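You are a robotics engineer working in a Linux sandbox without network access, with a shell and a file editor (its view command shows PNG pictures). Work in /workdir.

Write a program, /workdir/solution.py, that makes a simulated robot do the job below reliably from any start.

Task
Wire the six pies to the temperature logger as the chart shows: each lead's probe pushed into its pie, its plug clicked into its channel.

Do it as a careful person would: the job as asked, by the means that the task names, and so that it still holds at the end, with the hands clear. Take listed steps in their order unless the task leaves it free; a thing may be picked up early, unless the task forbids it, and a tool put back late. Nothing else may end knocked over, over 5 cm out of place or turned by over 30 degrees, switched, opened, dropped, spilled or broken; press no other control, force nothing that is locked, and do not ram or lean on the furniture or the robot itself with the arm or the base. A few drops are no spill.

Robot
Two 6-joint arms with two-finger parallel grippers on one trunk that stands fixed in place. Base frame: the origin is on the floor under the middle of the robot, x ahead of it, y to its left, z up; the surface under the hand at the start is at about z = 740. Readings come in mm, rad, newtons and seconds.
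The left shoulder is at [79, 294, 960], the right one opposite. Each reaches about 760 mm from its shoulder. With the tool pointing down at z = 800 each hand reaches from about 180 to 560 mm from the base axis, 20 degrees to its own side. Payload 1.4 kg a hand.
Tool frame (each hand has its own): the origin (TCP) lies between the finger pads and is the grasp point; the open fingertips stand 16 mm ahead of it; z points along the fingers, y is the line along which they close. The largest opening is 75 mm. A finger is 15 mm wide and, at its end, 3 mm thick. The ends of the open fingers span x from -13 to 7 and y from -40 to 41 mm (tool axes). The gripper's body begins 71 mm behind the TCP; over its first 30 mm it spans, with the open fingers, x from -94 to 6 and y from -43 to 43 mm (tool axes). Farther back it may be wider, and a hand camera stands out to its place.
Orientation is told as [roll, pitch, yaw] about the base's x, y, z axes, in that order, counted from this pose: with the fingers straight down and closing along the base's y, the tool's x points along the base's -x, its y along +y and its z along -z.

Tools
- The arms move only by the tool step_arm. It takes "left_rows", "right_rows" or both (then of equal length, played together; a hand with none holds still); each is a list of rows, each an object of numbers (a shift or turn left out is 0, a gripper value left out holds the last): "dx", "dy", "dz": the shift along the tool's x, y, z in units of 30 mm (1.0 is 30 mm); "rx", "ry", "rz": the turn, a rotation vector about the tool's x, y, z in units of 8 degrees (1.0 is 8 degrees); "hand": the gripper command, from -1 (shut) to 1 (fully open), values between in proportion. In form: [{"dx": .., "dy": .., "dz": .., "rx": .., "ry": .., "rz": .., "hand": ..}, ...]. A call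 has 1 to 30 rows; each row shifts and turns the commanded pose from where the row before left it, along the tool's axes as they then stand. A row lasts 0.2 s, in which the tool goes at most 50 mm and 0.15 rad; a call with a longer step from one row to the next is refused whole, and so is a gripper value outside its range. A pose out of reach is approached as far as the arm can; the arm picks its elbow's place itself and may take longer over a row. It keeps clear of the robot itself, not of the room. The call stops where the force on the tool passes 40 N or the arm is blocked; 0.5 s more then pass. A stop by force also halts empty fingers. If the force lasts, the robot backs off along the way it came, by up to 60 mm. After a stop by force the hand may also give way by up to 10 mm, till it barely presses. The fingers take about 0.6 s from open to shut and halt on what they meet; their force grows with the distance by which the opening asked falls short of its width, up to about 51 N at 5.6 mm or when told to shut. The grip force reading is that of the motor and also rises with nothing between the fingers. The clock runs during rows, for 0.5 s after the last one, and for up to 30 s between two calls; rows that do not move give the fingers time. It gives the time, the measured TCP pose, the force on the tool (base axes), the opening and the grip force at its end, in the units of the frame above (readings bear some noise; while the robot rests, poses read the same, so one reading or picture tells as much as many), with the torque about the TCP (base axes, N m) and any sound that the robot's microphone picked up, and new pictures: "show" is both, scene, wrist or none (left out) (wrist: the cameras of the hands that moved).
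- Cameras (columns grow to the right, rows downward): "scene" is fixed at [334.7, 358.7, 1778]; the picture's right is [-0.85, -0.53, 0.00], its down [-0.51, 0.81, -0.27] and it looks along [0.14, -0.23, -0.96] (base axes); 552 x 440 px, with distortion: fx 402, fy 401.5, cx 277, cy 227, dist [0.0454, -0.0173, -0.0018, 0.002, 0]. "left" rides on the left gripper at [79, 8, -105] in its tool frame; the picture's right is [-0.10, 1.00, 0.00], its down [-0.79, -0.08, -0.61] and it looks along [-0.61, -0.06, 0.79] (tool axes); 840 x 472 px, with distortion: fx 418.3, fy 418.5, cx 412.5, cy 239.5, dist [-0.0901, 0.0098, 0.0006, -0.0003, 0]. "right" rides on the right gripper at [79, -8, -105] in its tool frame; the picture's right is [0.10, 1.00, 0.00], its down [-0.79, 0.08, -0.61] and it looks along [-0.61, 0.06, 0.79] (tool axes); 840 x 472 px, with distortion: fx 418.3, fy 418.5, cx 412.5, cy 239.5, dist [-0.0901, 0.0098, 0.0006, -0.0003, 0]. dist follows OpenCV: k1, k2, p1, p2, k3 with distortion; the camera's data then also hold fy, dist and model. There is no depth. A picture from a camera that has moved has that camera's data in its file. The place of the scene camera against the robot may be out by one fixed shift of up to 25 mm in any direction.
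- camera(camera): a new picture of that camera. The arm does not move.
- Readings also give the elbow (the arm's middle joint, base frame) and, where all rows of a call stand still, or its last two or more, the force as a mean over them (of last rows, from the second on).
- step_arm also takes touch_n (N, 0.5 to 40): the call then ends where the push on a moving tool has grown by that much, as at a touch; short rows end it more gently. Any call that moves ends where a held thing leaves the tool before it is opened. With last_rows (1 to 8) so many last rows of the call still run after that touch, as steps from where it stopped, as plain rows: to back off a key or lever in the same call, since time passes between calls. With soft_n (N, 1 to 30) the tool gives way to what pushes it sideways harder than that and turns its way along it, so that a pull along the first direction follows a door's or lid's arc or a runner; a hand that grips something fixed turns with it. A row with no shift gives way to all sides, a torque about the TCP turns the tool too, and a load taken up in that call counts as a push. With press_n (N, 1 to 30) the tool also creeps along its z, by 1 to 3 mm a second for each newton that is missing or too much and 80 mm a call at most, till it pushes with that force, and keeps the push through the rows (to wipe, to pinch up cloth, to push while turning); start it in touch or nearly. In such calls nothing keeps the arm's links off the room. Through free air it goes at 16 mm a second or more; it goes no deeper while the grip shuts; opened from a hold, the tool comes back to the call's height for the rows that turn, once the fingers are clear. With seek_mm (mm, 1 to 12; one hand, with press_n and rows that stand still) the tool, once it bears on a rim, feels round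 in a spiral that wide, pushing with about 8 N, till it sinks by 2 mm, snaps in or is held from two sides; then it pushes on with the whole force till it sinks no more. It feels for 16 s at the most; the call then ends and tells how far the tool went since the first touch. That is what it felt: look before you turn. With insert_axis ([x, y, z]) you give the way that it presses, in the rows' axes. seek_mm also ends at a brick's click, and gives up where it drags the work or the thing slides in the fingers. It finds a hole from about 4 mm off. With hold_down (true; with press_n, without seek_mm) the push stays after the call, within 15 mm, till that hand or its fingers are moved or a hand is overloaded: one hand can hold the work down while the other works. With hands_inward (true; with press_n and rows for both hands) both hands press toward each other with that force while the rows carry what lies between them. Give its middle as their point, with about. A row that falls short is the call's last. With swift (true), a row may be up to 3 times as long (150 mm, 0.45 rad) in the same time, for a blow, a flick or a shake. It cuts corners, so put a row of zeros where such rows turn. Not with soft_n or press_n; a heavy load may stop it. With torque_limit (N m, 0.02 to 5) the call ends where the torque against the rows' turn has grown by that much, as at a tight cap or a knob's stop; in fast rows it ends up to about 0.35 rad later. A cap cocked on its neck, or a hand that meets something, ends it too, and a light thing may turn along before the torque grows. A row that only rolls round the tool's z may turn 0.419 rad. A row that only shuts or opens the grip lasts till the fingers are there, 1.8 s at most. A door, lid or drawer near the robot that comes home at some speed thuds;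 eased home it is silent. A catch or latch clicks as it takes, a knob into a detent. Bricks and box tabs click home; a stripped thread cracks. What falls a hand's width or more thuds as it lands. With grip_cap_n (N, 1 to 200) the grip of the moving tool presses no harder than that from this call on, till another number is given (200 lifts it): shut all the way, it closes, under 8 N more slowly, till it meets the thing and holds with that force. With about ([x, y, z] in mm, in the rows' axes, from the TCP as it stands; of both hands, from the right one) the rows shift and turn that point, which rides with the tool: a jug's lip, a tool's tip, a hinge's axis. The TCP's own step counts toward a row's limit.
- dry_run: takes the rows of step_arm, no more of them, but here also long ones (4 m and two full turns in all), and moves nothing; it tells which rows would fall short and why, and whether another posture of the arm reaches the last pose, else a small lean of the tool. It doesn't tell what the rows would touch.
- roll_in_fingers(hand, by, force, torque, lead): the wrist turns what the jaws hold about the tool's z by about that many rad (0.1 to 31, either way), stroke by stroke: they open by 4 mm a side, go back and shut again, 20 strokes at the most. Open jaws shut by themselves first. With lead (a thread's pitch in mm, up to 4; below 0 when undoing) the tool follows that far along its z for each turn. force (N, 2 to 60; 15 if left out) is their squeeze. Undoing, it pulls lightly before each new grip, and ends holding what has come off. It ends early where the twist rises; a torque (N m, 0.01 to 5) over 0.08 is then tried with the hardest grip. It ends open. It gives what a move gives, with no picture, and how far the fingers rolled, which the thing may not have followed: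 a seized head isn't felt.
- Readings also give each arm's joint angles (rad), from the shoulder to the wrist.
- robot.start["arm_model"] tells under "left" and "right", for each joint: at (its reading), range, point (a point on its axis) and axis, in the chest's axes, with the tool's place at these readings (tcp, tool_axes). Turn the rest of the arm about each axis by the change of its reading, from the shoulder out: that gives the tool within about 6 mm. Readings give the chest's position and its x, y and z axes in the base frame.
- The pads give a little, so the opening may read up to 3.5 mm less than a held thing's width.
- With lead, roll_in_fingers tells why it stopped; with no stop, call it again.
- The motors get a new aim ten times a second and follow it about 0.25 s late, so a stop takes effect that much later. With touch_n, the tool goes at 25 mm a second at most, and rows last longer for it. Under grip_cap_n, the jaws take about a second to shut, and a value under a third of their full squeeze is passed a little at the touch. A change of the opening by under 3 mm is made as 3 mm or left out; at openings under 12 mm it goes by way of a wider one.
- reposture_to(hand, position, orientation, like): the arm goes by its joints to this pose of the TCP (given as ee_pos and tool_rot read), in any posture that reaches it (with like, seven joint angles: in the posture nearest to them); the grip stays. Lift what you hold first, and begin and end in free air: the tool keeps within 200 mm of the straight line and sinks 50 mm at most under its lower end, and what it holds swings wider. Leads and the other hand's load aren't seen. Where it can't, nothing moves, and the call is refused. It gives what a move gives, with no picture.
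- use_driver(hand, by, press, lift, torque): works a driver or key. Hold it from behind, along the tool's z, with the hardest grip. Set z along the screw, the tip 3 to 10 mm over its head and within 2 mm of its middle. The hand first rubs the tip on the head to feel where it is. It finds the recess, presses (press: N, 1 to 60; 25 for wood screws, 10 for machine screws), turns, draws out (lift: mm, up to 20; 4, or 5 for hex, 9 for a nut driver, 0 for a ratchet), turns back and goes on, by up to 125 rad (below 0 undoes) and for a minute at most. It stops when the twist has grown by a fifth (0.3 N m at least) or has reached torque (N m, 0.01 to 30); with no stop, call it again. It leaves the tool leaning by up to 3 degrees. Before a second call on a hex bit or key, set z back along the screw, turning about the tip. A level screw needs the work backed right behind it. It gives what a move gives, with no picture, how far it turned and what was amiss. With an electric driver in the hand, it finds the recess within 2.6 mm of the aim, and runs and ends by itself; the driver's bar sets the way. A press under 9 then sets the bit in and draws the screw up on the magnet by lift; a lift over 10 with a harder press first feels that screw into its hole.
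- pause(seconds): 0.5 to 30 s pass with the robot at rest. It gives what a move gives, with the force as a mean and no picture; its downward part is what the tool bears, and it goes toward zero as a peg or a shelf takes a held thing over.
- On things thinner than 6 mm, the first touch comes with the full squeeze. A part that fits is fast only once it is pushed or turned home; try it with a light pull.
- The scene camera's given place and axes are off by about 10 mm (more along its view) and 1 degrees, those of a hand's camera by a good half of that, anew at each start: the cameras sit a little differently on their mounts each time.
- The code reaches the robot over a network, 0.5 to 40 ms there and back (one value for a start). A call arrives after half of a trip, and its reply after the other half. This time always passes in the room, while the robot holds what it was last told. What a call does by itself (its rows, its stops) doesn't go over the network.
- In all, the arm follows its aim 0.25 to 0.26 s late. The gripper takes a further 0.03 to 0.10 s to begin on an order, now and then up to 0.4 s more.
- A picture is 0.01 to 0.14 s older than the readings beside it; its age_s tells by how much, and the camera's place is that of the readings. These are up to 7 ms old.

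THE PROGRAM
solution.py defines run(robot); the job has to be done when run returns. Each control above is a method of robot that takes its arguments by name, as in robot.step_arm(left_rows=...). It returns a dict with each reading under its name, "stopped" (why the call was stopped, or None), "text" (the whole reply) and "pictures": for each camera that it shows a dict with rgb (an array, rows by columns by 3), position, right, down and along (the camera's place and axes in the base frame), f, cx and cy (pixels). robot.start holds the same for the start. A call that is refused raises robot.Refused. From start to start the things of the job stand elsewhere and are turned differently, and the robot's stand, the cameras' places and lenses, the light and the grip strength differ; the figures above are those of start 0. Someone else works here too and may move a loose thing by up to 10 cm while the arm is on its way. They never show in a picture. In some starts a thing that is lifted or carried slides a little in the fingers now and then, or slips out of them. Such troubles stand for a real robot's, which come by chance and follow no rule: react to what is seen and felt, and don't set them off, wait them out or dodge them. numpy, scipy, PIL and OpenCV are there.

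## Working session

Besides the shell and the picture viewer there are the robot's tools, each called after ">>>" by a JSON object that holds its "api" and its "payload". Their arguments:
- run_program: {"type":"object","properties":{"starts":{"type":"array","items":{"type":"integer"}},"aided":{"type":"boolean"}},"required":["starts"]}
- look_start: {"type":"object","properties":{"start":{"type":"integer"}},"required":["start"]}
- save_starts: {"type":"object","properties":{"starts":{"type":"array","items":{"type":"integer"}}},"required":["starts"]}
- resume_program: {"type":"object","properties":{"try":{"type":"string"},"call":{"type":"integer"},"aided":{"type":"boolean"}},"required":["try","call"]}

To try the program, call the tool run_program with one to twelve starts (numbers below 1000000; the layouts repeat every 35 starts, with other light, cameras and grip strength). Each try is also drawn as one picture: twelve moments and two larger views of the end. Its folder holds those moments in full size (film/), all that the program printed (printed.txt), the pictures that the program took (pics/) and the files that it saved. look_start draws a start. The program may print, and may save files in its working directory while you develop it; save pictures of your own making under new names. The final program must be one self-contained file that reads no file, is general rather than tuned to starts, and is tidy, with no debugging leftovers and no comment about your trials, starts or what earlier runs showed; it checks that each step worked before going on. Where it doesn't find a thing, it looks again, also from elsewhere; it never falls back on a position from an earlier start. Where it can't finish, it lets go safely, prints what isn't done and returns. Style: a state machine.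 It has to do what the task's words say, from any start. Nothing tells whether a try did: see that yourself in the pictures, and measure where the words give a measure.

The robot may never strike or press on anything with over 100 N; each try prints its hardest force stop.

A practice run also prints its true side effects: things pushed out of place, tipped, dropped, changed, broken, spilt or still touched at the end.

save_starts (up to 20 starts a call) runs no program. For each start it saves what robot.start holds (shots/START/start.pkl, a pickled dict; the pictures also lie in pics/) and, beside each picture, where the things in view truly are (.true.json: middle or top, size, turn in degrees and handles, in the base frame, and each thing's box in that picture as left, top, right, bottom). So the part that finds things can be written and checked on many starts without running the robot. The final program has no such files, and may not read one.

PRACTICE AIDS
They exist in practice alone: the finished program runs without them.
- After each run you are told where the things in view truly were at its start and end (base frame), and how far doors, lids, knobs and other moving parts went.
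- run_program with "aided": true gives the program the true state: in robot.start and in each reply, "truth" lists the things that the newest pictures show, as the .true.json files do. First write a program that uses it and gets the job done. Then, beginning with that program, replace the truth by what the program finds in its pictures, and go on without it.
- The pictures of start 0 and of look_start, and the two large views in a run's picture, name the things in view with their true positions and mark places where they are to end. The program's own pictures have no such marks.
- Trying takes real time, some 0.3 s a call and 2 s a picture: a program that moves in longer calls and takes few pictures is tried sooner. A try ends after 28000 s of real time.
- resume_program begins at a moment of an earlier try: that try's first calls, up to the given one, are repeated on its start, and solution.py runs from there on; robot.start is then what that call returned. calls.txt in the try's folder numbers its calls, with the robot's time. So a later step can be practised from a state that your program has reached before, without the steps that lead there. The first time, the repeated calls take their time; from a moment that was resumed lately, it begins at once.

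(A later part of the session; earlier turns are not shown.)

View /workdir/tmp/sc0.png

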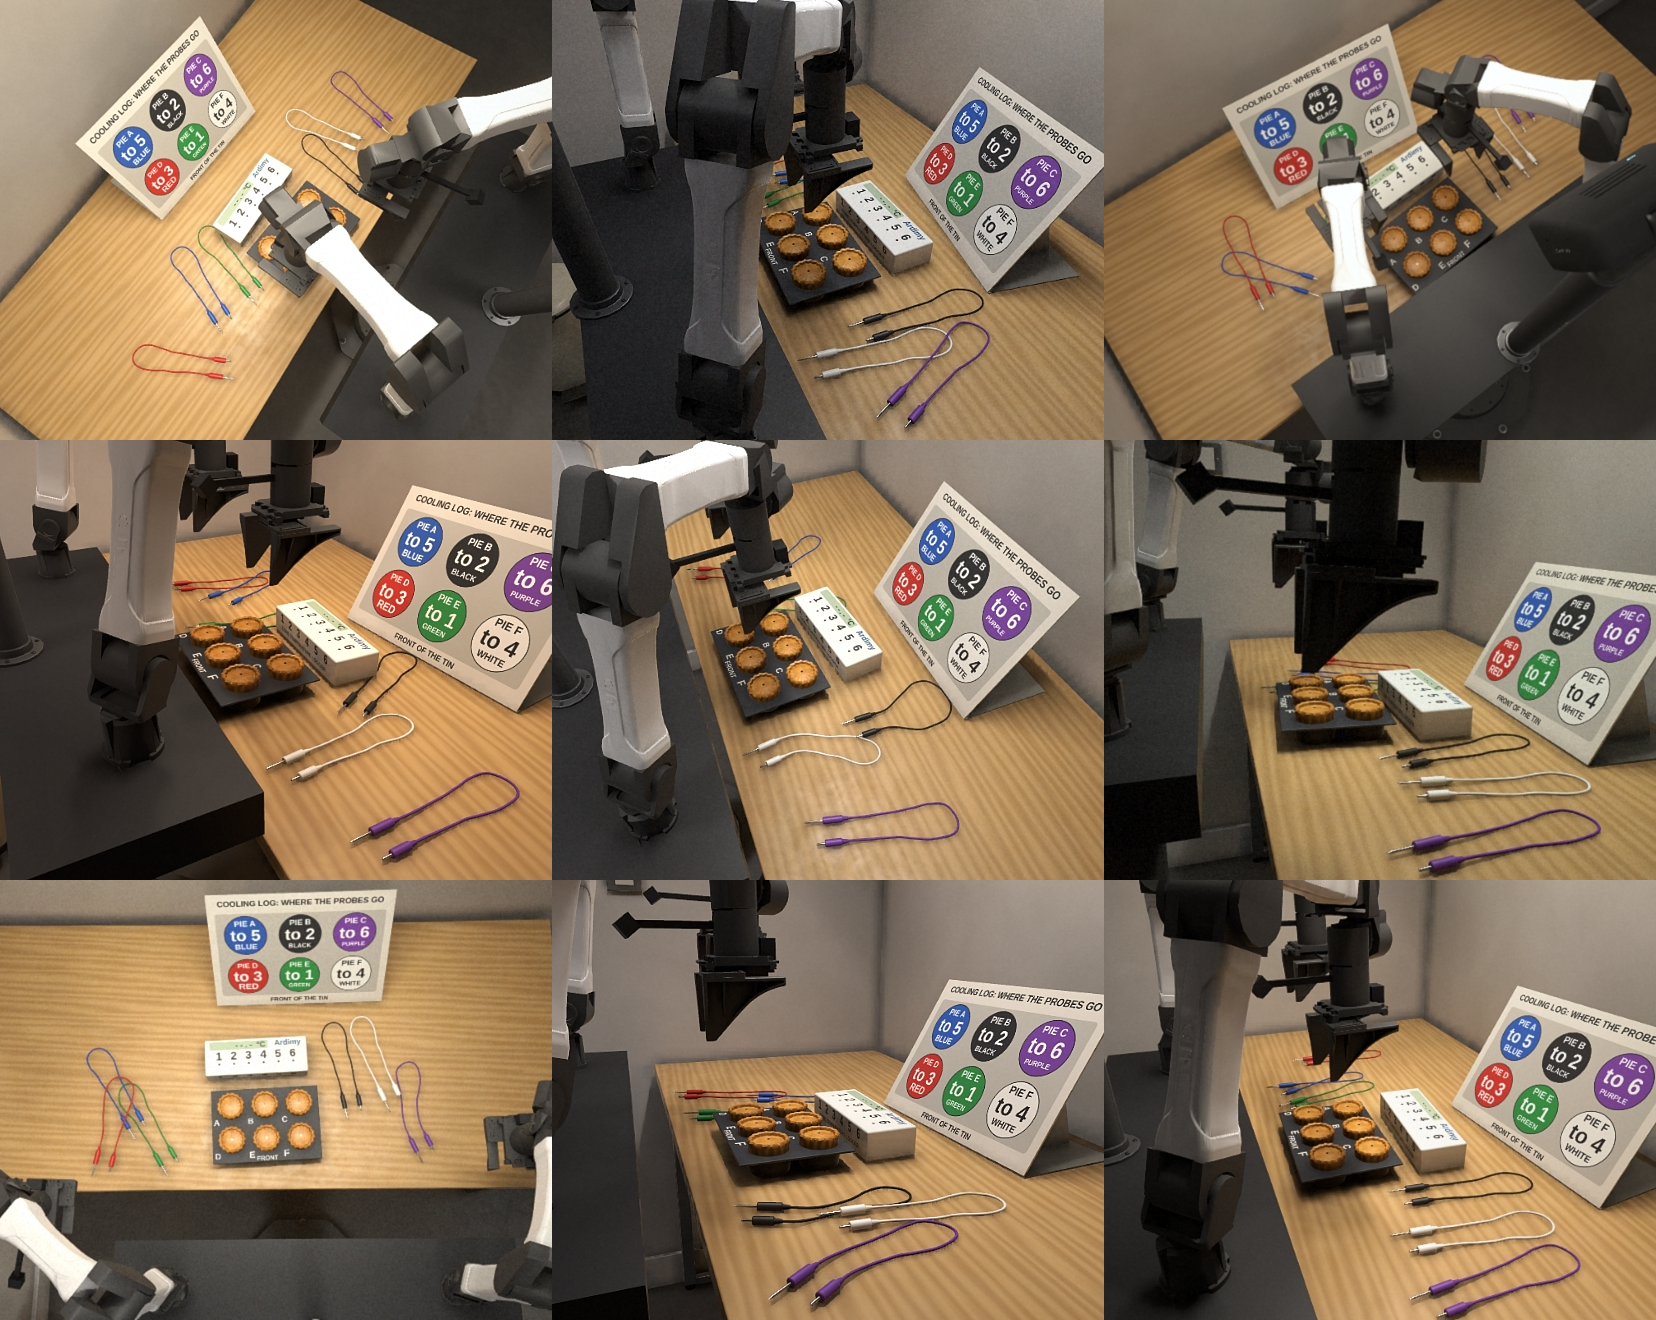

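View /workdir/tmp/sc1.png

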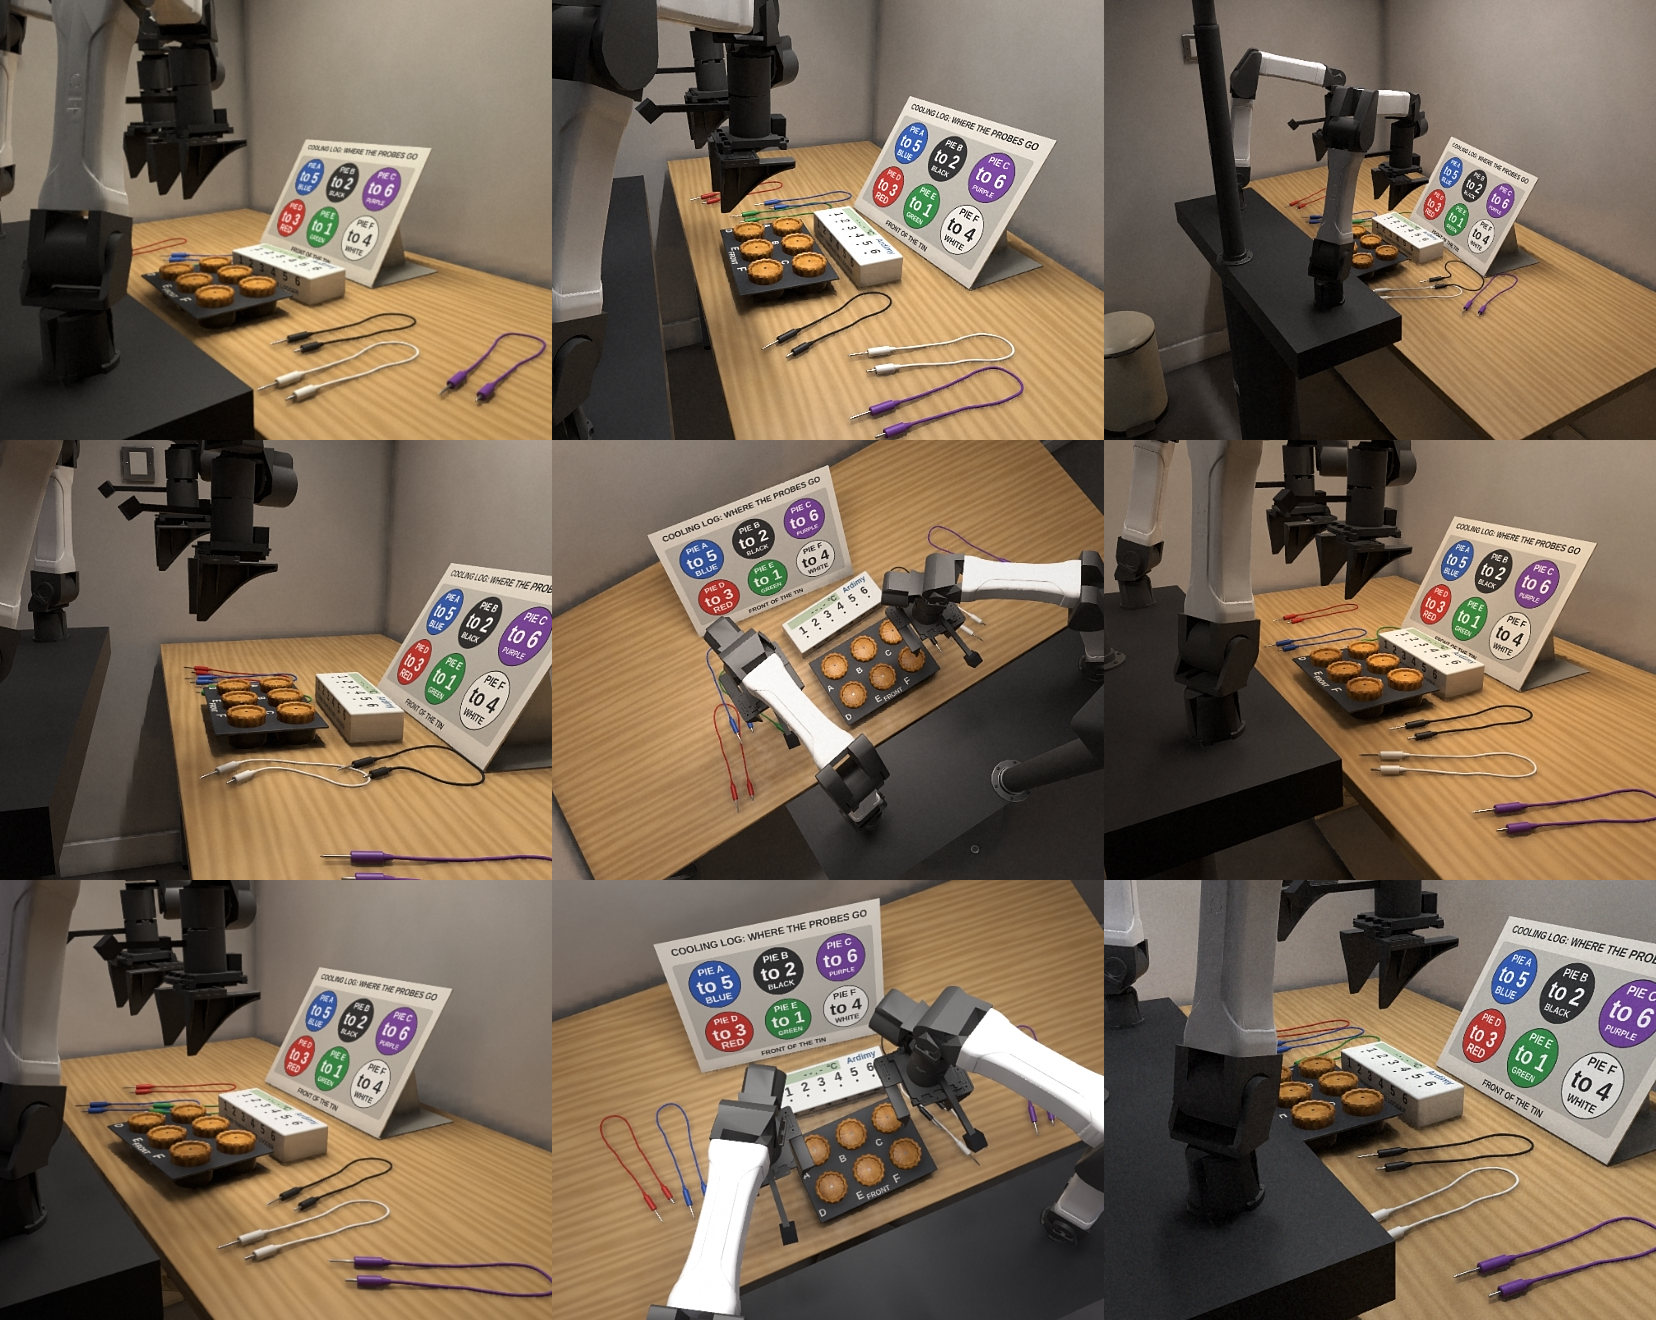

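```bash
cd /workdir; python3 -c "
import json, numpy as np, pickle
names=set()
for i in range(40):
    T={}
    for c in ['scene','left','right']:
        for t in json.load(open(f'shots/{i}/pics/000_{c}.true.json'))['things']: T[t['name']]=t; names.add(t['name'])
    s=pickle.load(open(f'shots/{i}/start.pkl','rb'))
    print(i, s['left_ee_pos'], s['right_ee_pos'], s['pictures']['scene']['position'], s['chest position'])
    for n,t in T.items():
        if 'probe' in n:
            p=T.get(n.replace('probe','plug'),{})
            print('    ',n,t['centre'],t['yaw'],t['size'],p.get('centre'),p.get('yaw'),p.get('size'))
print(names)
" | head -300
```

```text
0 [343.4, 198.4, 978.7] [269.3, -39.6, 1004.3] [ 334.7  358.7 1778. ] [0.1, 0.2, 960.1]
     red probe [405.0, 489.0, 746.0] -65.0 [12.0, 12.0, 76.0] [426.0, 457.0, 746.0] -65.0 [12.0, 12.0, 52.0]
     blue probe [493.0, 390.0, 746.0] -112.0 [12.0, 12.0, 76.0] [485.0, 353.0, 746.0] -112.0 [12.0, 12.0, 52.0]
     green probe [461.0, 288.0, 746.0] -106.0 [12.0, 12.0, 76.0] [457.0, 250.0, 746.0] -106.0 [12.0, 12.0, 52.0]
     black probe [372.0, -112.0, 746.0] -103.0 [12.0, 12.0, 76.0] [370.0, -151.0, 746.0] -103.0 [12.0, 12.0, 52.0]
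     white probe [445.0, -223.0, 746.0] -83.0 [12.0, 12.0, 76.0] [456.0, -260.0, 746.0] -83.0 [12.0, 12.0, 52.0]
1 [291.3, 269.9, 978.5] [271.8, -32.9, 978.1] [  44.2 -589.6 1373.5] [-0.2, -0.1, 960.1]
     red probe [275.0, 465.0, 746.0] -80.0 [12.0, 12.0, 76.0] [288.0, 429.0, 746.0] -80.0 [12.0, 12.0, 52.0]
     blue probe [375.0, 387.0, 746.0] -102.0 [12.0, 12.0, 76.0] [378.0, 345.0, 746.0] -106.0 [12.0, 12.0, 52.0]
     green probe [303.0, 304.0, 746.0] -76.0 [12.0, 12.0, 76.0] [317.0, 269.0, 746.0] -76.0 [12.0, 12.0, 52.0]
     black probe [342.0, -135.0, 746.0] -94.0 [12.0, 12.0, 76.0] [345.0, -173.0, 746.0] -94.0 [12.0, 12.0, 52.0]
     white probe [238.0, -164.0, 746.0] -101.0 [12.0, 12.0, 76.0] [237.0, -203.0, 746.0] -101.0 [12.0, 12.0, 52.0]
2 [291.0, 164.0, 1002.6] [310.6, -123.9, 979.2] [ -65.9  347.6 2100. ] [0.0, -0.2, 959.9]
     red probe [400.0, 395.0, 746.0] -97.0 [12.0, 12.0, 76.0] [398.0, 360.0, 746.0] -98.0 [12.0, 12.0, 52.0]
     blue probe [343.0, 296.0, 746.0] -54.0 [12.0, 12.0, 76.0] [370.0, 269.0, 746.0] -54.0 [12.0, 12.0, 52.0]
     green probe [290.0, 212.0, 746.0] -112.0 [12.0, 12.0, 76.0] [281.0, 175.0, 746.0] -112.0 [12.0, 12.0, 52.0]
     black probe [282.0, -230.0, 746.0] -97.0 [12.0, 12.0, 76.0] [283.0, -269.0, 746.0] -97.0 [12.0, 12.0, 52.0]
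     white probe [289.0, -326.0, 746.0] -94.0 [12.0, 12.0, 76.0] [292.0, -364.0, 746.0] -94.0 [12.0, 12.0, 52.0]
3 [296.9, 153.2, 979.2] [308.8, -125.1, 979.0] [  -3.5 -808.6 1250.4] [-0.2, -0.1, 960.0]
     red probe [332.0, 412.0, 746.0] -104.0 [12.0, 12.0, 76.0] [342.0, 370.0, 746.0] -108.0 [12.0, 12.0, 52.0]
     blue probe [382.0, 302.0, 746.0] -75.0 [12.0, 12.0, 76.0] [423.0, 250.0, 746.0] -63.0 [12.0, 12.0, 52.0]
     green probe [308.0, 166.0, 746.0] -104.0 [12.0, 12.0, 76.0] [305.0, 128.0, 746.0] -104.0 [12.0, 12.0, 52.0]
     black probe [426.0, -209.0, 746.0] -60.0 [12.0, 12.0, 76.0] [451.0, -239.0, 746.0] -60.0 [12.0, 12.0, 52.0]
     white probe [270.0, -289.0, 746.0] -84.0 [12.0, 12.0, 76.0] [280.0, -326.0, 746.0] -84.0 [12.0, 12.0, 52.0]
4 [284.1, 175.0, 1014.2] [269.0, -52.8, 978.4] [ 185.1 -662.1 1488.9] [-0.1, -0.0, 960.2]
     red probe [253.0, 422.0, 746.0] -109.0 [12.0, 12.0, 76.0] [246.0, 384.0, 746.0] -109.0 [12.0, 12.0, 52.0]
     blue probe [404.0, 343.0, 746.0] -57.0 [12.0, 12.0, 76.0] [430.0, 314.0, 746.0] -57.0 [12.0, 12.0, 52.0]
     green probe [359.0, 241.0, 746.0] -111.0 [12.0, 12.0, 76.0] [351.0, 203.0, 746.0] -111.0 [12.0, 12.0, 52.0]
     black probe [438.0, -188.0, 746.0] -92.0 [12.0, 12.0, 76.0] [443.0, -227.0, 746.0] -92.0 [12.0, 12.0, 52.0]
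     white probe [243.0, -177.0, 746.0] -84.0 [12.0, 12.0, 76.0] [253.0, -214.0, 746.0] -84.0 [12.0, 12.0, 52.0]
5 [306.7, 133.4, 978.8] [260.7, -463.2, 977.6] [ 176.1 -893.  1058.2] [-0.0, 0.0, 960.1]
     red probe [450.0, 402.0, 746.0] -119.0 [12.0, 12.0, 76.0] [437.0, 365.0, 746.0] -119.0 [12.0, 12.0, 52.0]
     blue probe [380.0, 301.0, 746.0] -110.0 [12.0, 12.0, 76.0] [373.0, 264.0, 746.0] -110.0 [12.0, 12.0, 52.0]
     green probe [309.0, 191.0, 746.0] -94.0 [12.0, 12.0, 76.0] [312.0, 152.0, 746.0] -94.0 [12.0, 12.0, 52.0]
     black probe [442.0, -206.0, 746.0] -81.0 [12.0, 12.0, 76.0] [454.0, -243.0, 746.0] -81.0 [12.0, 12.0, 52.0]
     white probe [443.0, -298.0, 746.0] -98.0 [12.0, 12.0, 76.0] [443.0, -336.0, 746.0] -98.0 [12.0, 12.0, 52.0]
6 [194.6, 519.5, 978.9] [304.3, -389.6, 977.5] [ 165.8   64.  2185.2] [-0.3, -0.1, 960.1]
     red probe [350.0, 519.0, 746.0] -101.0 [12.0, 12.0, 76.0] [348.0, 480.0, 746.0] -102.0 [12.0, 12.0, 52.0]
     blue probe [436.0, 446.0, 746.0] -60.0 [12.0, 12.0, 76.0] [461.0, 417.0, 746.0] -60.0 [12.0, 12.0, 52.0]
     green probe [343.0, 362.0, 746.0] -59.0 [12.0, 12.0, 76.0] [368.0, 333.0, 746.0] -58.0 [12.0, 12.0, 52.0]
     black probe [483.0, -89.0, 746.0] -80.0 [12.0, 12.0, 76.0] [495.0, -125.0, 746.0] -80.0 [12.0, 12.0, 52.0]
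     white probe [500.0, -186.0, 746.0] -68.0 [12.0, 12.0, 76.0] [520.0, -219.0, 746.0] -68.0 [12.0, 12.0, 52.0]
7 [311.5, 242.1, 1026.9] [269.2, -49.6, 978.4] [ 164.3 -783.5 1066.6] [-0.0, 0.1, 960.1]
     red probe [288.0, 470.0, 746.0] -104.0 [12.0, 12.0, 76.0] [285.0, 432.0, 746.0] -104.0 [12.0, 12.0, 52.0]
     blue probe [440.0, 394.0, 746.0] -112.0 [12.0, 12.0, 76.0] [433.0, 354.0, 746.0] -108.0 [12.0, 12.0, 52.0]
     green probe [293.0, 305.0, 746.0] -102.0 [12.0, 12.0, 76.0] [291.0, 266.0, 746.0] -102.0 [12.0, 12.0, 52.0]
     black probe [311.0, -138.0, 746.0] -112.0 [12.0, 12.0, 76.0] [303.0, -175.0, 746.0] -112.0 [12.0, 12.0, 52.0]
     white probe [410.0, -187.0, 746.0] -94.0 [12.0, 12.0, 76.0] [414.0, -225.0, 746.0] -94.0 [12.0, 12.0, 52.0]
8 [300.4, 255.8, 1015.8] [268.1, -51.5, 979.1] [  84.5 -731.9 1217.7] [-0.1, 0.2, 959.8]
     red probe [382.0, 555.0, 746.0] -88.0 [12.0, 12.0, 76.0] [390.0, 517.0, 746.0] -88.0 [12.0, 12.0, 52.0]
     blue probe [282.0, 396.0, 746.0] 85.0 [12.0, 12.0, 76.0] [296.0, 354.0, 746.0] 108.0 [12.0, 12.0, 52.0]
     green probe [288.0, 296.0, 746.0] -74.0 [12.0, 12.0, 76.0] [300.0, 270.0, 746.0] -75.0 [12.0, 12.0, 52.0]
     black probe [399.0, -105.0, 746.0] -97.0 [12.0, 12.0, 76.0] [400.0, -144.0, 746.0] -97.0 [12.0, 12.0, 52.0]
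     white probe [361.0, -207.0, 746.0] -97.0 [12.0, 12.0, 76.0] [362.0, -246.0, 746.0] -98.0 [12.0, 12.0, 52.0]
9 [302.5, 141.7, 978.3] [267.5, -58.6, 978.5] [ -52.1 -760.  1062.1] [-0.1, 0.2, 959.9]
     red probe [330.0, 446.0, 746.0] -71.0 [12.0, 12.0, 76.0] [348.0, 412.0, 746.0] -71.0 [12.0, 12.0, 52.0]
     blue probe [450.0, 354.0, 746.0] -123.0 [12.0, 12.0, 76.0] [434.0, 319.0, 746.0] -123.0 [12.0, 12.0, 52.0]
     green probe [445.0, 242.0, 746.0] -112.0 [12.0, 12.0, 76.0] [437.0, 205.0, 746.0] -112.0 [12.0, 12.0, 52.0]
     black probe [393.0, -183.0, 746.0] -96.0 [12.0, 12.0, 76.0] [395.0, -221.0, 746.0] -96.0 [12.0, 12.0, 52.0]
     white probe [305.0, -275.0, 746.0] -91.0 [12.0, 12.0, 76.0] [310.0, -313.0, 746.0] -91.0 [12.0, 12.0, 52.0]
10 [272.9, 286.5, 978.3] [272.1, -12.9, 978.8] [ 172.3 -700.1 1228.8] [-0.1, -0.0, 960.0]
     red probe [297.0, 533.0, 746.0] -75.0 [12.0, 12.0, 76.0] [312.0, 498.0, 746.0] -75.0 [12.0, 12.0, 52.0]
     blue probe [443.0, 439.0, 746.0] -87.0 [12.0, 12.0, 76.0] [465.0, 404.0, 746.0] -95.0 [12.0, 12.0, 52.0]
     green probe [375.0, 390.0, 746.0] -88.0 [12.0, 12.0, 76.0] [378.0, 352.0, 746.0] -86.0 [12.0, 12.0, 52.0]
     black probe [333.0, -89.0, 746.0] -69.0 [12.0, 12.0, 76.0] [353.0, -123.0, 746.0] -69.0 [12.0, 12.0, 52.0]
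     white probe [455.0, -166.0, 746.0] -98.0 [12.0, 12.0, 76.0] [455.0, -205.0, 746.0] -98.0 [12.0, 12.0, 52.0]
11 [325.2, 226.8, 978.9] [312.9, -119.5, 979.1] [ -424.8 -1293.1  1545.8] [0.1, -0.0, 959.9]
     red probe [317.0, 476.0, 746.0] -68.0 [12.0, 12.0, 76.0] [337.0, 443.0, 746.0] -68.0 [12.0, 12.0, 52.0]
     blue probe [329.0, 343.0, 746.0] -120.0 [12.0, 12.0, 76.0] [315.0, 307.0, 746.0] -120.0 [12.0, 12.0, 52.0]
     green probe [428.0, 237.0, 746.0] -114.0 [12.0, 12.0, 76.0] [419.0, 199.0, 746.0] -114.0 [12.0, 12.0, 52.0]
     black probe [420.0, -198.0, 746.0] -104.0 [12.0, 12.0, 76.0] [416.0, -236.0, 746.0] -104.0 [12.0, 12.0, 52.0]
     white probe [266.0, -167.0, 746.0] -114.0 [12.0, 12.0, 76.0] [256.0, -204.0, 746.0] -114.0 [12.0, 12.0, 52.0]
12 [280.1, 183.7, 1020.8] [315.9, -115.5, 978.7] [ 246.6 -897.2 1066.7] [0.0, -0.1, 960.1]
     red probe [359.0, 439.0, 746.0] -122.0 [12.0, 12.0, 76.0] [364.0, 391.0, 746.0] -125.0 [12.0, 12.0, 52.0]
     blue probe [358.0, 350.0, 746.0] -95.0 [12.0, 12.0, 76.0] [358.0, 313.0, 746.0] -99.0 [12.0, 12.0, 52.0]
     green probe [373.0, 264.0, 746.0] -117.0 [12.0, 12.0, 76.0] [362.0, 228.0, 746.0] -117.0 [12.0, 12.0, 52.0]
     black probe [535.0, -177.0, 746.0] -71.0 [12.0, 12.0, 76.0] [553.0, -211.0, 746.0] -71.0 [12.0, 12.0, 52.0]
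     white probe [339.0, -154.0, 746.0] -58.0 [12.0, 12.0, 76.0] [364.0, -183.0, 746.0] -58.0 [12.0, 12.0, 52.0]
13 [313.4, 346.0, 1027.2] [272.6, 2.9, 978.0] [  41.5  365.9 2128.6] [-0.2, -0.0, 960.0]
     red probe [250.0, 527.0, 746.0] -106.0 [12.0, 12.0, 76.0] [245.0, 489.0, 746.0] -106.0 [12.0, 12.0, 52.0]
     blue probe [385.0, 449.0, 746.0] -97.0 [12.0, 12.0, 76.0] [383.0, 414.0, 746.0] -99.0 [12.0, 12.0, 52.0]
     green probe [316.0, 349.0, 746.0] -69.0 [12.0, 12.0, 76.0] [336.0, 316.0, 746.0] -69.0 [12.0, 12.0, 52.0]
     black probe [317.0, -74.0, 746.0] -91.0 [12.0, 12.0, 76.0] [322.0, -111.0, 746.0] -89.0 [12.0, 12.0, 52.0]
     white probe [290.0, -163.0, 746.0] -69.0 [12.0, 12.0, 76.0] [310.0, -196.0, 746.0] -69.0 [12.0, 12.0, 52.0]
14 [312.0, 119.3, 979.1] [297.0, -153.8, 979.0] [ -60.1 -885.7 1175.5] [0.1, 0.0, 960.2]
     red probe [414.0, 399.0, 746.0] -79.0 [12.0, 12.0, 76.0] [427.0, 363.0, 746.0] -79.0 [12.0, 12.0, 52.0]
     blue probe [329.0, 226.0, 746.0] -87.0 [12.0, 12.0, 76.0] [337.0, 188.0, 746.0] -87.0 [12.0, 12.0, 52.0]
     green probe [486.0, 137.0, 746.0] -86.0 [12.0, 12.0, 76.0] [495.0, 99.0, 746.0] -86.0 [12.0, 12.0, 52.0]
     black probe [379.0, -244.0, 746.0] -99.0 [12.0, 12.0, 76.0] [379.0, -283.0, 746.0] -99.0 [12.0, 12.0, 52.0]
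     white probe [297.0, -300.0, 746.0] -120.0 [12.0, 12.0, 76.0] [283.0, -336.0, 746.0] -120.0 [12.0, 12.0, 52.0]
15 [341.7, 196.4, 978.8] [310.2, -123.4, 978.9] [  12.2 -852.6 1127.1] [-0.0, 0.1, 960.0]
     red probe [424.0, 418.0, 746.0] -110.0 [12.0, 12.0, 76.0] [417.0, 380.0, 746.0] -110.0 [12.0, 12.0, 52.0]
     blue probe [300.0, 343.0, 746.0] -109.0 [12.0, 12.0, 76.0] [293.0, 305.0, 746.0] -109.0 [12.0, 12.0, 52.0]
     green probe [413.0, 272.0, 746.0] -123.0 [12.0, 12.0, 76.0] [398.0, 237.0, 746.0] -123.0 [12.0, 12.0, 52.0]
     black probe [432.0, -208.0, 746.0] -76.0 [12.0, 12.0, 76.0] [447.0, -243.0, 746.0] -76.0 [12.0, 12.0, 52.0]
     white probe [324.0, -282.0, 746.0] -88.0 [12.0, 12.0, 76.0] [331.0, -320.0, 746.0] -88.0 [12.0, 12.0, 52.0]
16 [303.2, 140.9, 978.8] [308.8, -126.0, 1006.1] [ 147.7  117.7 1804.1] [0.2, -0.0, 960.1]
     red probe [393.0, 397.0, 746.0] -76.0 [12.0, 12.0, 76.0] [408.0, 362.0, 746.0] -76.0 [12.0, 12.0, 52.0]
     blue probe [373.0, 328.0, 746.0] -91.0 [12.0, 12.0, 76.0] [379.0, 290.0, 746.0] -91.0 [12.0, 12.0, 52.0]
     green probe [383.0, 203.0, 746.0] -128.0 [12.0, 12.0, 76.0] [364.0, 169.0, 746.0] -128.0 [12.0, 12.0, 52.0]
     black probe [347.0, -206.0, 746.0] -71.0 [12.0, 12.0, 76.0] [365.0, -240.0, 746.0] -71.0 [12.0, 12.0, 52.0]
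     white probe [249.0, -245.0, 746.0] -73.0 [12.0, 12.0, 76.0] [266.0, -280.0, 746.0] -73.0 [12.0, 12.0, 52.0]
17 [290.0, 164.9, 1018.2] [313.7, -116.1, 978.5] [ -36.2 -781.8 1148.2] [0.2, 0.0, 959.9]
     red probe [329.0, 451.0, 746.0] -88.0 [12.0, 12.0, 76.0] [336.0, 413.0, 746.0] -88.0 [12.0, 12.0, 52.0]
     blue probe [333.0, 368.0, 746.0] -84.0 [12.0, 12.0, 76.0] [343.0, 331.0, 746.0] -84.0 [12.0, 12.0, 52.0]
     green probe [346.0, 242.0, 746.0] -65.0 [12.0, 12.0, 76.0] [367.0, 210.0, 746.0] -65.0 [12.0, 12.0, 52.0]
     black probe [317.0, -138.0, 746.0] -104.0 [12.0, 12.0, 76.0] [314.0, -176.0, 746.0] -104.0 [12.0, 12.0, 52.0]
     white probe [224.0, -265.0, 746.0] -84.0 [12.0, 12.0, 76.0] [234.0, -302.0, 746.0] -84.0 [12.0, 12.0, 52.0]
18 [310.8, 127.4, 978.7] [283.8, -175.8, 1018.4] [   -1.7 -1038.   1593.8] [-0.1, 0.1, 960.1]
     red probe [318.0, 366.0, 746.0] -87.0 [12.0, 12.0, 76.0] [326.0, 329.0, 746.0] -87.0 [12.0, 12.0, 52.0]
     blue probe [337.0, 238.0, 746.0] -75.0 [12.0, 12.0, 76.0] [353.0, 203.0, 746.0] -75.0 [12.0, 12.0, 52.0]
     green probe [374.0, 141.0, 746.0] -95.0 [12.0, 12.0, 76.0] [376.0, 103.0, 746.0] -95.0 [12.0, 12.0, 52.0]
     black probe [274.0, -278.0, 746.0] -79.0 [12.0, 12.0, 76.0] [288.0, -314.0, 746.0] -79.0 [12.0, 12.0, 52.0]
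     white probe [317.0, -355.0, 746.0] -108.0 [12.0, 12.0, 76.0] [318.0, -391.0, 746.0] -101.0 [12.0, 12.0, 52.0]
19 [299.0, 150.3, 979.1] [255.9, -92.8, 1028.3] [  88.3 -880.7 1068.4] [0.0, -0.1, 960.0]
     red probe [267.0, 433.0, 746.0] -111.0 [12.0, 12.0, 76.0] [260.0, 395.0, 746.0] -111.0 [12.0, 12.0, 52.0]
     blue probe [272.0, 345.0, 746.0] -102.0 [12.0, 12.0, 76.0] [275.0, 313.0, 746.0] -94.0 [12.0, 12.0, 52.0]
     green probe [390.0, 218.0, 746.0] -125.0 [12.0, 12.0, 76.0] [373.0, 184.0, 746.0] -125.0 [12.0, 12.0, 52.0]
     black probe [254.0, -187.0, 746.0] -77.0 [12.0, 12.0, 76.0] [268.0, -222.0, 746.0] -77.0 [12.0, 12.0, 52.0]
     white probe [321.0, -270.0, 746.0] -69.0 [12.0, 12.0, 76.0] [340.0, -304.0, 746.0] -69.0 [12.0, 12.0, 52.0]
20 [303.0, 141.5, 978.9] [278.4, -437.5, 976.0] [  39.8 -170.4 1773.1] [-0.0, 0.0, 960.1]
     red probe [290.0, 437.0, 746.0] -93.0 [12.0, 12.0, 76.0] [294.0, 398.0, 746.0] -93.0 [12.0, 12.0, 52.0]
     blue probe [302.0, 336.0, 746.0] -82.0 [12.0, 12.0, 76.0] [313.0, 300.0, 746.0] -82.0 [12.0, 12.0, 52.0]
     green probe [397.0, 266.0, 746.0] -122.0 [12.0, 12.0, 76.0] [381.0, 230.0, 746.0] -122.0 [12.0, 12.0, 52.0]
     black probe [407.0, -172.0, 746.0] -89.0 [12.0, 12.0, 76.0] [414.0, -210.0, 746.0] -89.0 [12.0, 12.0, 52.0]
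     white probe [413.0, -288.0, 746.0] -73.0 [12.0, 12.0, 76.0] [430.0, -322.0, 746.0] -73.0 [12.0, 12.0, 52.0]
21 [321.0, 232.9, 1024.1] [264.1, -72.7, 978.4] [ 235.  -794.9 1259.9] [0.1, 0.1, 959.9]
     red probe [337.0, 448.0, 746.0] -78.0 [12.0, 12.0, 76.0] [351.0, 412.0, 746.0] -78.0 [12.0, 12.0, 52.0]
     blue probe [440.0, 345.0, 746.0] -55.0 [12.0, 12.0, 76.0] [467.0, 317.0, 746.0] -55.0 [12.0, 12.0, 52.0]
     green probe [408.0, 240.0, 746.0] -81.0 [12.0, 12.0, 76.0] [420.0, 204.0, 746.0] -81.0 [12.0, 12.0, 52.0]
     black probe [461.0, -186.0, 746.0] -84.0 [12.0, 12.0, 76.0] [470.0, -224.0, 746.0] -84.0 [12.0, 12.0, 52.0]
     white probe [290.0, -236.0, 746.0] -66.0 [12.0, 12.0, 76.0] [311.0, -268.0, 746.0] -66.0 [12.0, 12.0, 52.0]
22 [258.2, 86.8, 1018.0] [325.4, -225.0, 1000.6] [-142.2 -755.6 1381. ] [0.1, -0.2, 960.1]
     red probe [372.0, 398.0, 746.0] -101.0 [12.0, 12.0, 76.0] [370.0, 359.0, 746.0] -101.0 [12.0, 12.0, 52.0]
     blue probe [219.0, 275.0, 746.0] -84.0 [12.0, 12.0, 76.0] [229.0, 238.0, 746.0] -84.0 [12.0, 12.0, 52.0]
     green probe [333.0, 149.0, 746.0] -72.0 [12.0, 12.0, 76.0] [351.0, 115.0, 746.0] -72.0 [12.0, 12.0, 52.0]
     black probe [314.0, -252.0, 746.0] -57.0 [12.0, 12.0, 76.0] [340.0, -280.0, 746.0] -57.0 [12.0, 12.0, 52.0]
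     white probe [244.0, -369.0, 746.0] -78.0 [12.0, 12.0, 76.0] [257.0, -405.0, 746.0] -78.0 [12.0, 12.0, 52.0]
23 [297.2, 260.2, 1008.5] [268.6, -45.1, 979.2] [-191.2  679.6 1424.4] [0.1, 0.1, 960.0]
     red probe [362.0, 509.0, 746.0] -54.0 [12.0, 12.0, 76.0] [389.0, 482.0, 746.0] -54.0 [12.0, 12.0, 52.0]
     blue probe [370.0, 399.0, 746.0] -93.0 [12.0, 12.0, 76.0] [374.0, 361.0, 746.0] -93.0 [12.0, 12.0, 52.0]
     green probe [377.0, 298.0, 746.0] -108.0 [12.0, 12.0, 76.0] [371.0, 260.0, 746.0] -108.0 [12.0, 12.0, 52.0]
     black probe [256.0, -98.0, 746.0] -105.0 [12.0, 12.0, 76.0] [252.0, -136.0, 746.0] -106.0 [12.0, 12.0, 52.0]
     white probe [308.0, -223.0, 746.0] -64.0 [12.0, 12.0, 76.0] [342.0, -256.0, 746.0] -78.0 [12.0, 12.0, 52.0]
24 [278.2, 441.6, 1025.3] [294.1, -153.6, 978.2] [ -32.2 -928.4 1102.9] [-0.0, -0.1, 959.8]
     red probe [377.0, 356.0, 746.0] -114.0 [12.0, 12.0, 76.0] [367.0, 319.0, 746.0] -114.0 [12.0, 12.0, 52.0]
     blue probe [400.0, 248.0, 746.0] -104.0 [12.0, 12.0, 76.0] [396.0, 210.0, 746.0] -104.0 [12.0, 12.0, 52.0]
     green probe [423.0, 143.0, 746.0] -67.0 [12.0, 12.0, 76.0] [443.0, 110.0, 746.0] -67.0 [12.0, 12.0, 52.0]
     black probe [332.0, -262.0, 746.0] -64.0 [12.0, 12.0, 76.0] [354.0, -294.0, 746.0] -64.0 [12.0, 12.0, 52.0]
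     white probe [249.0, -335.0, 746.0] -84.0 [12.0, 12.0, 76.0] [259.0, -373.0, 746.0] -84.0 [12.0, 12.0, 52.0]
25 [302.5, 144.6, 978.9] [304.4, -134.6, 978.6] [ 149.4 -808.7 1454.3] [-0.1, 0.2, 960.1]
     red probe [276.0, 397.0, 746.0] -77.0 [12.0, 12.0, 76.0] [290.0, 361.0, 746.0] -77.0 [12.0, 12.0, 52.0]
     blue probe [355.0, 286.0, 746.0] -111.0 [12.0, 12.0, 76.0] [348.0, 250.0, 746.0] -107.0 [12.0, 12.0, 52.0]
     green probe [226.0, 207.0, 746.0] -87.0 [12.0, 12.0, 76.0] [233.0, 169.0, 746.0] -87.0 [12.0, 12.0, 52.0]
     black probe [389.0, -210.0, 746.0] -112.0 [12.0, 12.0, 76.0] [381.0, -247.0, 746.0] -112.0 [12.0, 12.0, 52.0]
     white probe [303.0, -317.0, 746.0] -94.0 [12.0, 12.0, 76.0] [306.0, -356.0, 746.0] -94.0 [12.0, 12.0, 52.0]
26 [295.3, 154.8, 978.9] [318.8, -99.0, 978.7] [ -21.8 -755.4 1287.3] [0.1, -0.1, 960.0]
     red probe [369.0, 392.0, 746.0] -57.0 [12.0, 12.0, 76.0] [394.0, 364.0, 746.0] -57.0 [12.0, 12.0, 52.0]
     blue probe [310.0, 292.0, 746.0] -82.0 [12.0, 12.0, 76.0] [322.0, 256.0, 746.0] -82.0 [12.0, 12.0, 52.0]
     green probe [393.0, 205.0, 746.0] -114.0 [12.0, 12.0, 76.0] [383.0, 168.0, 746.0] -114.0 [12.0, 12.0, 52.0]
     black probe [325.0, -245.0, 746.0] -80.0 [12.0, 12.0, 76.0] [338.0, -282.0, 746.0] -80.0 [12.0, 12.0, 52.0]
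     white probe [445.0, -342.0, 746.0] -88.0 [12.0, 12.0, 76.0] [453.0, -380.0, 746.0] -88.0 [12.0, 12.0, 52.0]
27 [316.6, 102.4, 979.2] [260.1, -464.0, 1004.0] [ -888.1 -1645.9  1704.3] [0.0, 0.1, 959.9]
     red probe [371.0, 408.0, 746.0] -90.0 [12.0, 12.0, 76.0] [377.0, 370.0, 746.0] -90.0 [12.0, 12.0, 52.0]
     blue probe [291.0, 291.0, 746.0] -107.0 [12.0, 12.0, 76.0] [284.0, 253.0, 746.0] -108.0 [12.0, 12.0, 52.0]
     green probe [404.0, 165.0, 746.0] -51.0 [12.0, 12.0, 76.0] [433.0, 138.0, 746.0] -52.0 [12.0, 12.0, 52.0]
     black probe [311.0, -238.0, 746.0] -56.0 [12.0, 12.0, 76.0] [337.0, -267.0, 746.0] -56.0 [12.0, 12.0, 52.0]
     white probe [483.0, -319.0, 746.0] -102.0 [12.0, 12.0, 76.0] [481.0, -358.0, 746.0] -102.0 [12.0, 12.0, 52.0]
28 [299.9, 262.5, 1025.4] [267.1, -58.8, 978.3] [ -374.2 -1331.4  1551.4] [-0.0, -0.0, 960.0]
     red probe [405.0, 484.0, 746.0] -119.0 [12.0, 12.0, 76.0] [413.0, 462.0, 746.0] -124.0 [12.0, 12.0, 52.0]
     blue probe [397.0, 384.0, 746.0] -54.0 [12.0, 12.0, 76.0] [425.0, 355.0, 746.0] -60.0 [12.0, 12.0, 52.0]
     green probe [291.0, 334.0, 746.0] -68.0 [12.0, 12.0, 76.0] [311.0, 301.0, 746.0] -68.0 [12.0, 12.0, 52.0]
     black probe [313.0, -116.0, 746.0] -95.0 [12.0, 12.0, 76.0] [317.0, -153.0, 746.0] -88.0 [12.0, 12.0, 52.0]
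     white probe [254.0, -216.0, 746.0] -73.0 [12.0, 12.0, 76.0] [271.0, -250.0, 746.0] -72.0 [12.0, 12.0, 52.0]
29 [323.6, 229.2, 1017.7] [317.9, -101.2, 978.5] [  95.  -813.  1186.5] [-0.1, -0.1, 959.7]
     red probe [299.0, 439.0, 746.0] -100.0 [12.0, 12.0, 76.0] [298.0, 401.0, 746.0] -100.0 [12.0, 12.0, 52.0]
     blue probe [319.0, 346.0, 746.0] -108.0 [12.0, 12.0, 76.0] [313.0, 308.0, 746.0] -108.0 [12.0, 12.0, 52.0]
     green probe [362.0, 253.0, 746.0] -115.0 [12.0, 12.0, 76.0] [351.0, 215.0, 746.0] -115.0 [12.0, 12.0, 52.0]
     black probe [327.0, -142.0, 746.0] -97.0 [12.0, 12.0, 76.0] [329.0, -180.0, 746.0] -97.0 [12.0, 12.0, 52.0]
     white probe [215.0, -252.0, 746.0] -113.0 [12.0, 12.0, 76.0] [206.0, -289.0, 746.0] -113.0 [12.0, 12.0, 52.0]
30 [278.6, 437.0, 975.9] [300.0, -144.0, 978.8] [ -87.9 -771.4 1293.4] [-0.1, 0.0, 960.1]
     red probe [490.0, 402.0, 746.0] -108.0 [12.0, 12.0, 76.0] [484.0, 364.0, 746.0] -108.0 [12.0, 12.0, 52.0]
     blue probe [453.0, 236.0, 746.0] -106.0 [12.0, 12.0, 76.0] [448.0, 198.0, 746.0] -106.0 [12.0, 12.0, 52.0]
     green probe [391.0, 121.0, 746.0] -105.0 [12.0, 12.0, 76.0] [387.0, 82.0, 746.0] -105.0 [12.0, 12.0, 52.0]
     black probe [373.0, -280.0, 746.0] -61.0 [12.0, 12.0, 76.0] [397.0, -311.0, 746.0] -61.0 [12.0, 12.0, 52.0]
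     white probe [336.0, -361.0, 746.0] -92.0 [12.0, 12.0, 76.0] [340.0, -399.0, 746.0] -92.0 [12.0, 12.0, 52.0]
31 [299.5, 151.6, 979.3] [312.7, -114.8, 978.5] [  -3.4 -774.5 1112. ] [0.0, 0.1, 960.1]
     red probe [325.0, 382.0, 746.0] -112.0 [12.0, 12.0, 76.0] [324.0, 342.0, 746.0] -107.0 [12.0, 12.0, 52.0]
     blue probe [320.0, 282.0, 746.0] -101.0 [12.0, 12.0, 76.0] [322.0, 244.0, 746.0] -95.0 [12.0, 12.0, 52.0]
     green probe [430.0, 195.0, 746.0] -116.0 [12.0, 12.0, 76.0] [419.0, 158.0, 746.0] -116.0 [12.0, 12.0, 52.0]
     black probe [313.0, -186.0, 746.0] -78.0 [12.0, 12.0, 76.0] [327.0, -222.0, 746.0] -78.0 [12.0, 12.0, 52.0]
     white probe [445.0, -215.0, 746.0] -87.0 [12.0, 12.0, 76.0] [452.0, -253.0, 746.0] -87.0 [12.0, 12.0, 52.0]
32 [253.0, 108.1, 1023.2] [266.7, -62.2, 1014.7] [ 408.8 -691.7 1521.5] [0.1, 0.1, 959.9]
     red probe [369.0, 424.0, 746.0] -90.0 [12.0, 12.0, 76.0] [383.0, 390.0, 746.0] -82.0 [12.0, 12.0, 52.0]
     blue probe [366.0, 338.0, 746.0] -68.0 [12.0, 12.0, 76.0] [398.0, 310.0, 746.0] -73.0 [12.0, 12.0, 52.0]
     green probe [385.0, 221.0, 746.0] -91.0 [12.0, 12.0, 76.0] [390.0, 183.0, 746.0] -91.0 [12.0, 12.0, 52.0]
     black probe [287.0, -163.0, 746.0] -96.0 [12.0, 12.0, 76.0] [289.0, -201.0, 746.0] -96.0 [12.0, 12.0, 52.0]
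     white probe [386.0, -262.0, 746.0] -108.0 [12.0, 12.0, 76.0] [380.0, -300.0, 746.0] -108.0 [12.0, 12.0, 52.0]
33 [327.3, 219.8, 978.7] [264.9, -70.6, 1002.8] [ 182.1   -6.9 1825.5] [-0.2, 0.0, 960.0]
     red probe [468.0, 424.0, 746.0] -54.0 [12.0, 12.0, 76.0] [495.0, 396.0, 746.0] -54.0 [12.0, 12.0, 52.0]
     blue probe [385.0, 356.0, 746.0] -94.0 [12.0, 12.0, 76.0] [388.0, 317.0, 746.0] -94.0 [12.0, 12.0, 52.0]
     green probe [467.0, 216.0, 746.0] -89.0 [12.0, 12.0, 76.0] [474.0, 178.0, 746.0] -89.0 [12.0, 12.0, 52.0]
     black probe [361.0, -160.0, 746.0] -106.0 [12.0, 12.0, 76.0] [357.0, -198.0, 746.0] -106.0 [12.0, 12.0, 52.0]
     white probe [479.0, -263.0, 746.0] -105.0 [12.0, 12.0, 76.0] [475.0, -301.0, 746.0] -105.0 [12.0, 12.0, 52.0]
34 [348.2, 270.0, 979.0] [298.7, -396.6, 976.3] [ -50.9  191.3 2097.5] [0.1, -0.2, 960.1]
     red probe [418.0, 547.0, 746.0] -81.0 [12.0, 12.0, 76.0] [430.0, 511.0, 746.0] -81.0 [12.0, 12.0, 52.0]
     blue probe [497.0, 442.0, 746.0] -126.0 [12.0, 12.0, 76.0] [480.0, 408.0, 746.0] -126.0 [12.0, 12.0, 52.0]
     green probe [443.0, 347.0, 746.0] -60.0 [12.0, 12.0, 76.0] [468.0, 317.0, 746.0] -60.0 [12.0, 12.0, 52.0]
     black probe [470.0, -91.0, 746.0] -96.0 [12.0, 12.0, 76.0] [472.0, -129.0, 746.0] -96.0 [12.0, 12.0, 52.0]
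     white probe [292.0, -136.0, 746.0] -94.0 [12.0, 12.0, 76.0] [296.0, -175.0, 746.0] -94.0 [12.0, 12.0, 52.0]
35 [323.2, 227.1, 978.6] [289.4, -420.9, 977.4] [ 3.1520e+02 -3.0000e-01  1.8428e+03] [0.0, -0.2, 960.1]
     red probe [404.0, 489.0, 746.0] -65.0 [12.0, 12.0, 76.0] [426.0, 457.0, 746.0] -65.0 [12.0, 12.0, 52.0]
     blue probe [493.0, 390.0, 746.0] -112.0 [12.0, 12.0, 76.0] [485.0, 353.0, 746.0] -112.0 [12.0, 12.0, 52.0]
     green probe [461.0, 289.0, 746.0] -106.0 [12.0, 12.0, 76.0] [457.0, 250.0, 746.0] -106.0 [12.0, 12.0, 52.0]
     black probe [372.0, -112.0, 746.0] -103.0 [12.0, 12.0, 76.0] [370.0, -150.0, 746.0] -103.0 [12.0, 12.0, 52.0]
     white probe [446.0, -222.0, 746.0] -83.0 [12.0, 12.0, 76.0] [456.0, -260.0, 746.0] -83.0 [12.0, 12.0, 52.0]
36 [332.4, 218.2, 978.7] [272.1, -14.2, 978.3] [-169.3 -925.1 1353.5] [0.1, 0.2, 960.0]
     red probe [276.0, 465.0, 746.0] -80.0 [12.0, 12.0, 76.0] [288.0, 429.0, 746.0] -80.0 [12.0, 12.0, 52.0]
     blue probe [375.0, 386.0, 746.0] -102.0 [12.0, 12.0, 76.0] [378.0, 345.0, 746.0] -106.0 [12.0, 12.0, 52.0]
     green probe [303.0, 304.0, 746.0] -76.0 [12.0, 12.0, 76.0] [317.0, 269.0, 746.0] -77.0 [12.0, 12.0, 52.0]
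     black probe [342.0, -135.0, 746.0] -94.0 [12.0, 12.0, 76.0] [345.0, -174.0, 746.0] -94.0 [12.0, 12.0, 52.0]
     white probe [238.0, -165.0, 746.0] -101.0 [12.0, 12.0, 76.0] [237.0, -203.0, 746.0] -101.0 [12.0, 12.0, 52.0]
37 [305.2, 134.5, 978.6] [257.1, -92.9, 1002.8] [-1039.6 -2244.6  1941.5] [0.0, 0.0, 960.0]
     red probe [400.0, 395.0, 746.0] -97.0 [12.0, 12.0, 76.0] [398.0, 360.0, 746.0] -98.0 [12.0, 12.0, 52.0]
     blue probe [343.0, 296.0, 746.0] -54.0 [12.0, 12.0, 76.0] [370.0, 269.0, 746.0] -54.0 [12.0, 12.0, 52.0]
     green probe [290.0, 212.0, 746.0] -112.0 [12.0, 12.0, 76.0] [281.0, 175.0, 746.0] -112.0 [12.0, 12.0, 52.0]
     black probe [282.0, -230.0, 746.0] -97.0 [12.0, 12.0, 76.0] [283.0, -269.0, 746.0] -97.0 [12.0, 12.0, 52.0]
     white probe [289.0, -326.0, 746.0] -94.0 [12.0, 12.0, 76.0] [292.0, -364.0, 746.0] -94.0 [12.0, 12.0, 52.0]
38 [302.1, 146.2, 979.2] [297.1, -150.5, 1009.9] [  60.4  167.8 1767.5] [0.1, 0.2, 960.0]
     red probe [332.0, 412.0, 746.0] -104.0 [12.0, 12.0, 76.0] [342.0, 370.0, 746.0] -108.0 [12.0, 12.0, 52.0]
     blue probe [382.0, 302.0, 746.0] -75.0 [12.0, 12.0, 76.0] [423.0, 250.0, 746.0] -63.0 [12.0, 12.0, 52.0]
     green probe [308.0, 166.0, 746.0] -104.0 [12.0, 12.0, 76.0] [305.0, 128.0, 746.0] -104.0 [12.0, 12.0, 52.0]
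     black probe [426.0, -209.0, 746.0] -60.0 [12.0, 12.0, 76.0] [451.0, -239.0, 746.0] -60.0 [12.0, 12.0, 52.0]
     white probe [270.0, -289.0, 746.0] -84.0 [12.0, 12.0, 76.0] [280.0, -326.0, 746.0] -84.0 [12.0, 12.0, 52.0]
39 [293.0, 160.7, 979.2] [257.2, -89.3, 1020.4] [ 127.  -837.  1070.3] [0.0, 0.1, 959.8]
     red probe [253.0, 422.0, 746.0] -109.0 [12.0, 12.0, 76.0] [247.0, 384.0, 746.0] -109.0 [12.0, 12.0, 52.0]
     blue probe [404.0, 343.0, 746.0] -57.0 [12.0, 12.0, 76.0] [430.0, 314.0, 746.0] -57.0 [12.0, 12.0, 52.0]
     green probe [359.0, 241.0, 746.0] -111.0 [12.0, 12.0, 76.0] [351.0, 203.0, 746.0] -111.0 [12.0, 12.0, 52.0]
     black probe [438.0, -188.0, 746.0] -92.0 [12.0, 12.0, 76.0] [443.0, -227.0, 746.0] -92.0 [12.0, 12.0, 52.0]
     white probe [243.0, -177.0, 746.0] -84.0 [12.0, 12.0, 76.0] [253.0, -214.0, 746.0] -84.0 [12.0, 12.0, 52.0]
{'red plug', 'white plug', 'black plug', 'green lead', 'red lead', 'blue lead', 'purple lead', 'blue probe', 'green probe', 'black probe', 'white probe', 'green plug', 'blue plug', 'white lead', 'black lead', 'red probe'}
```

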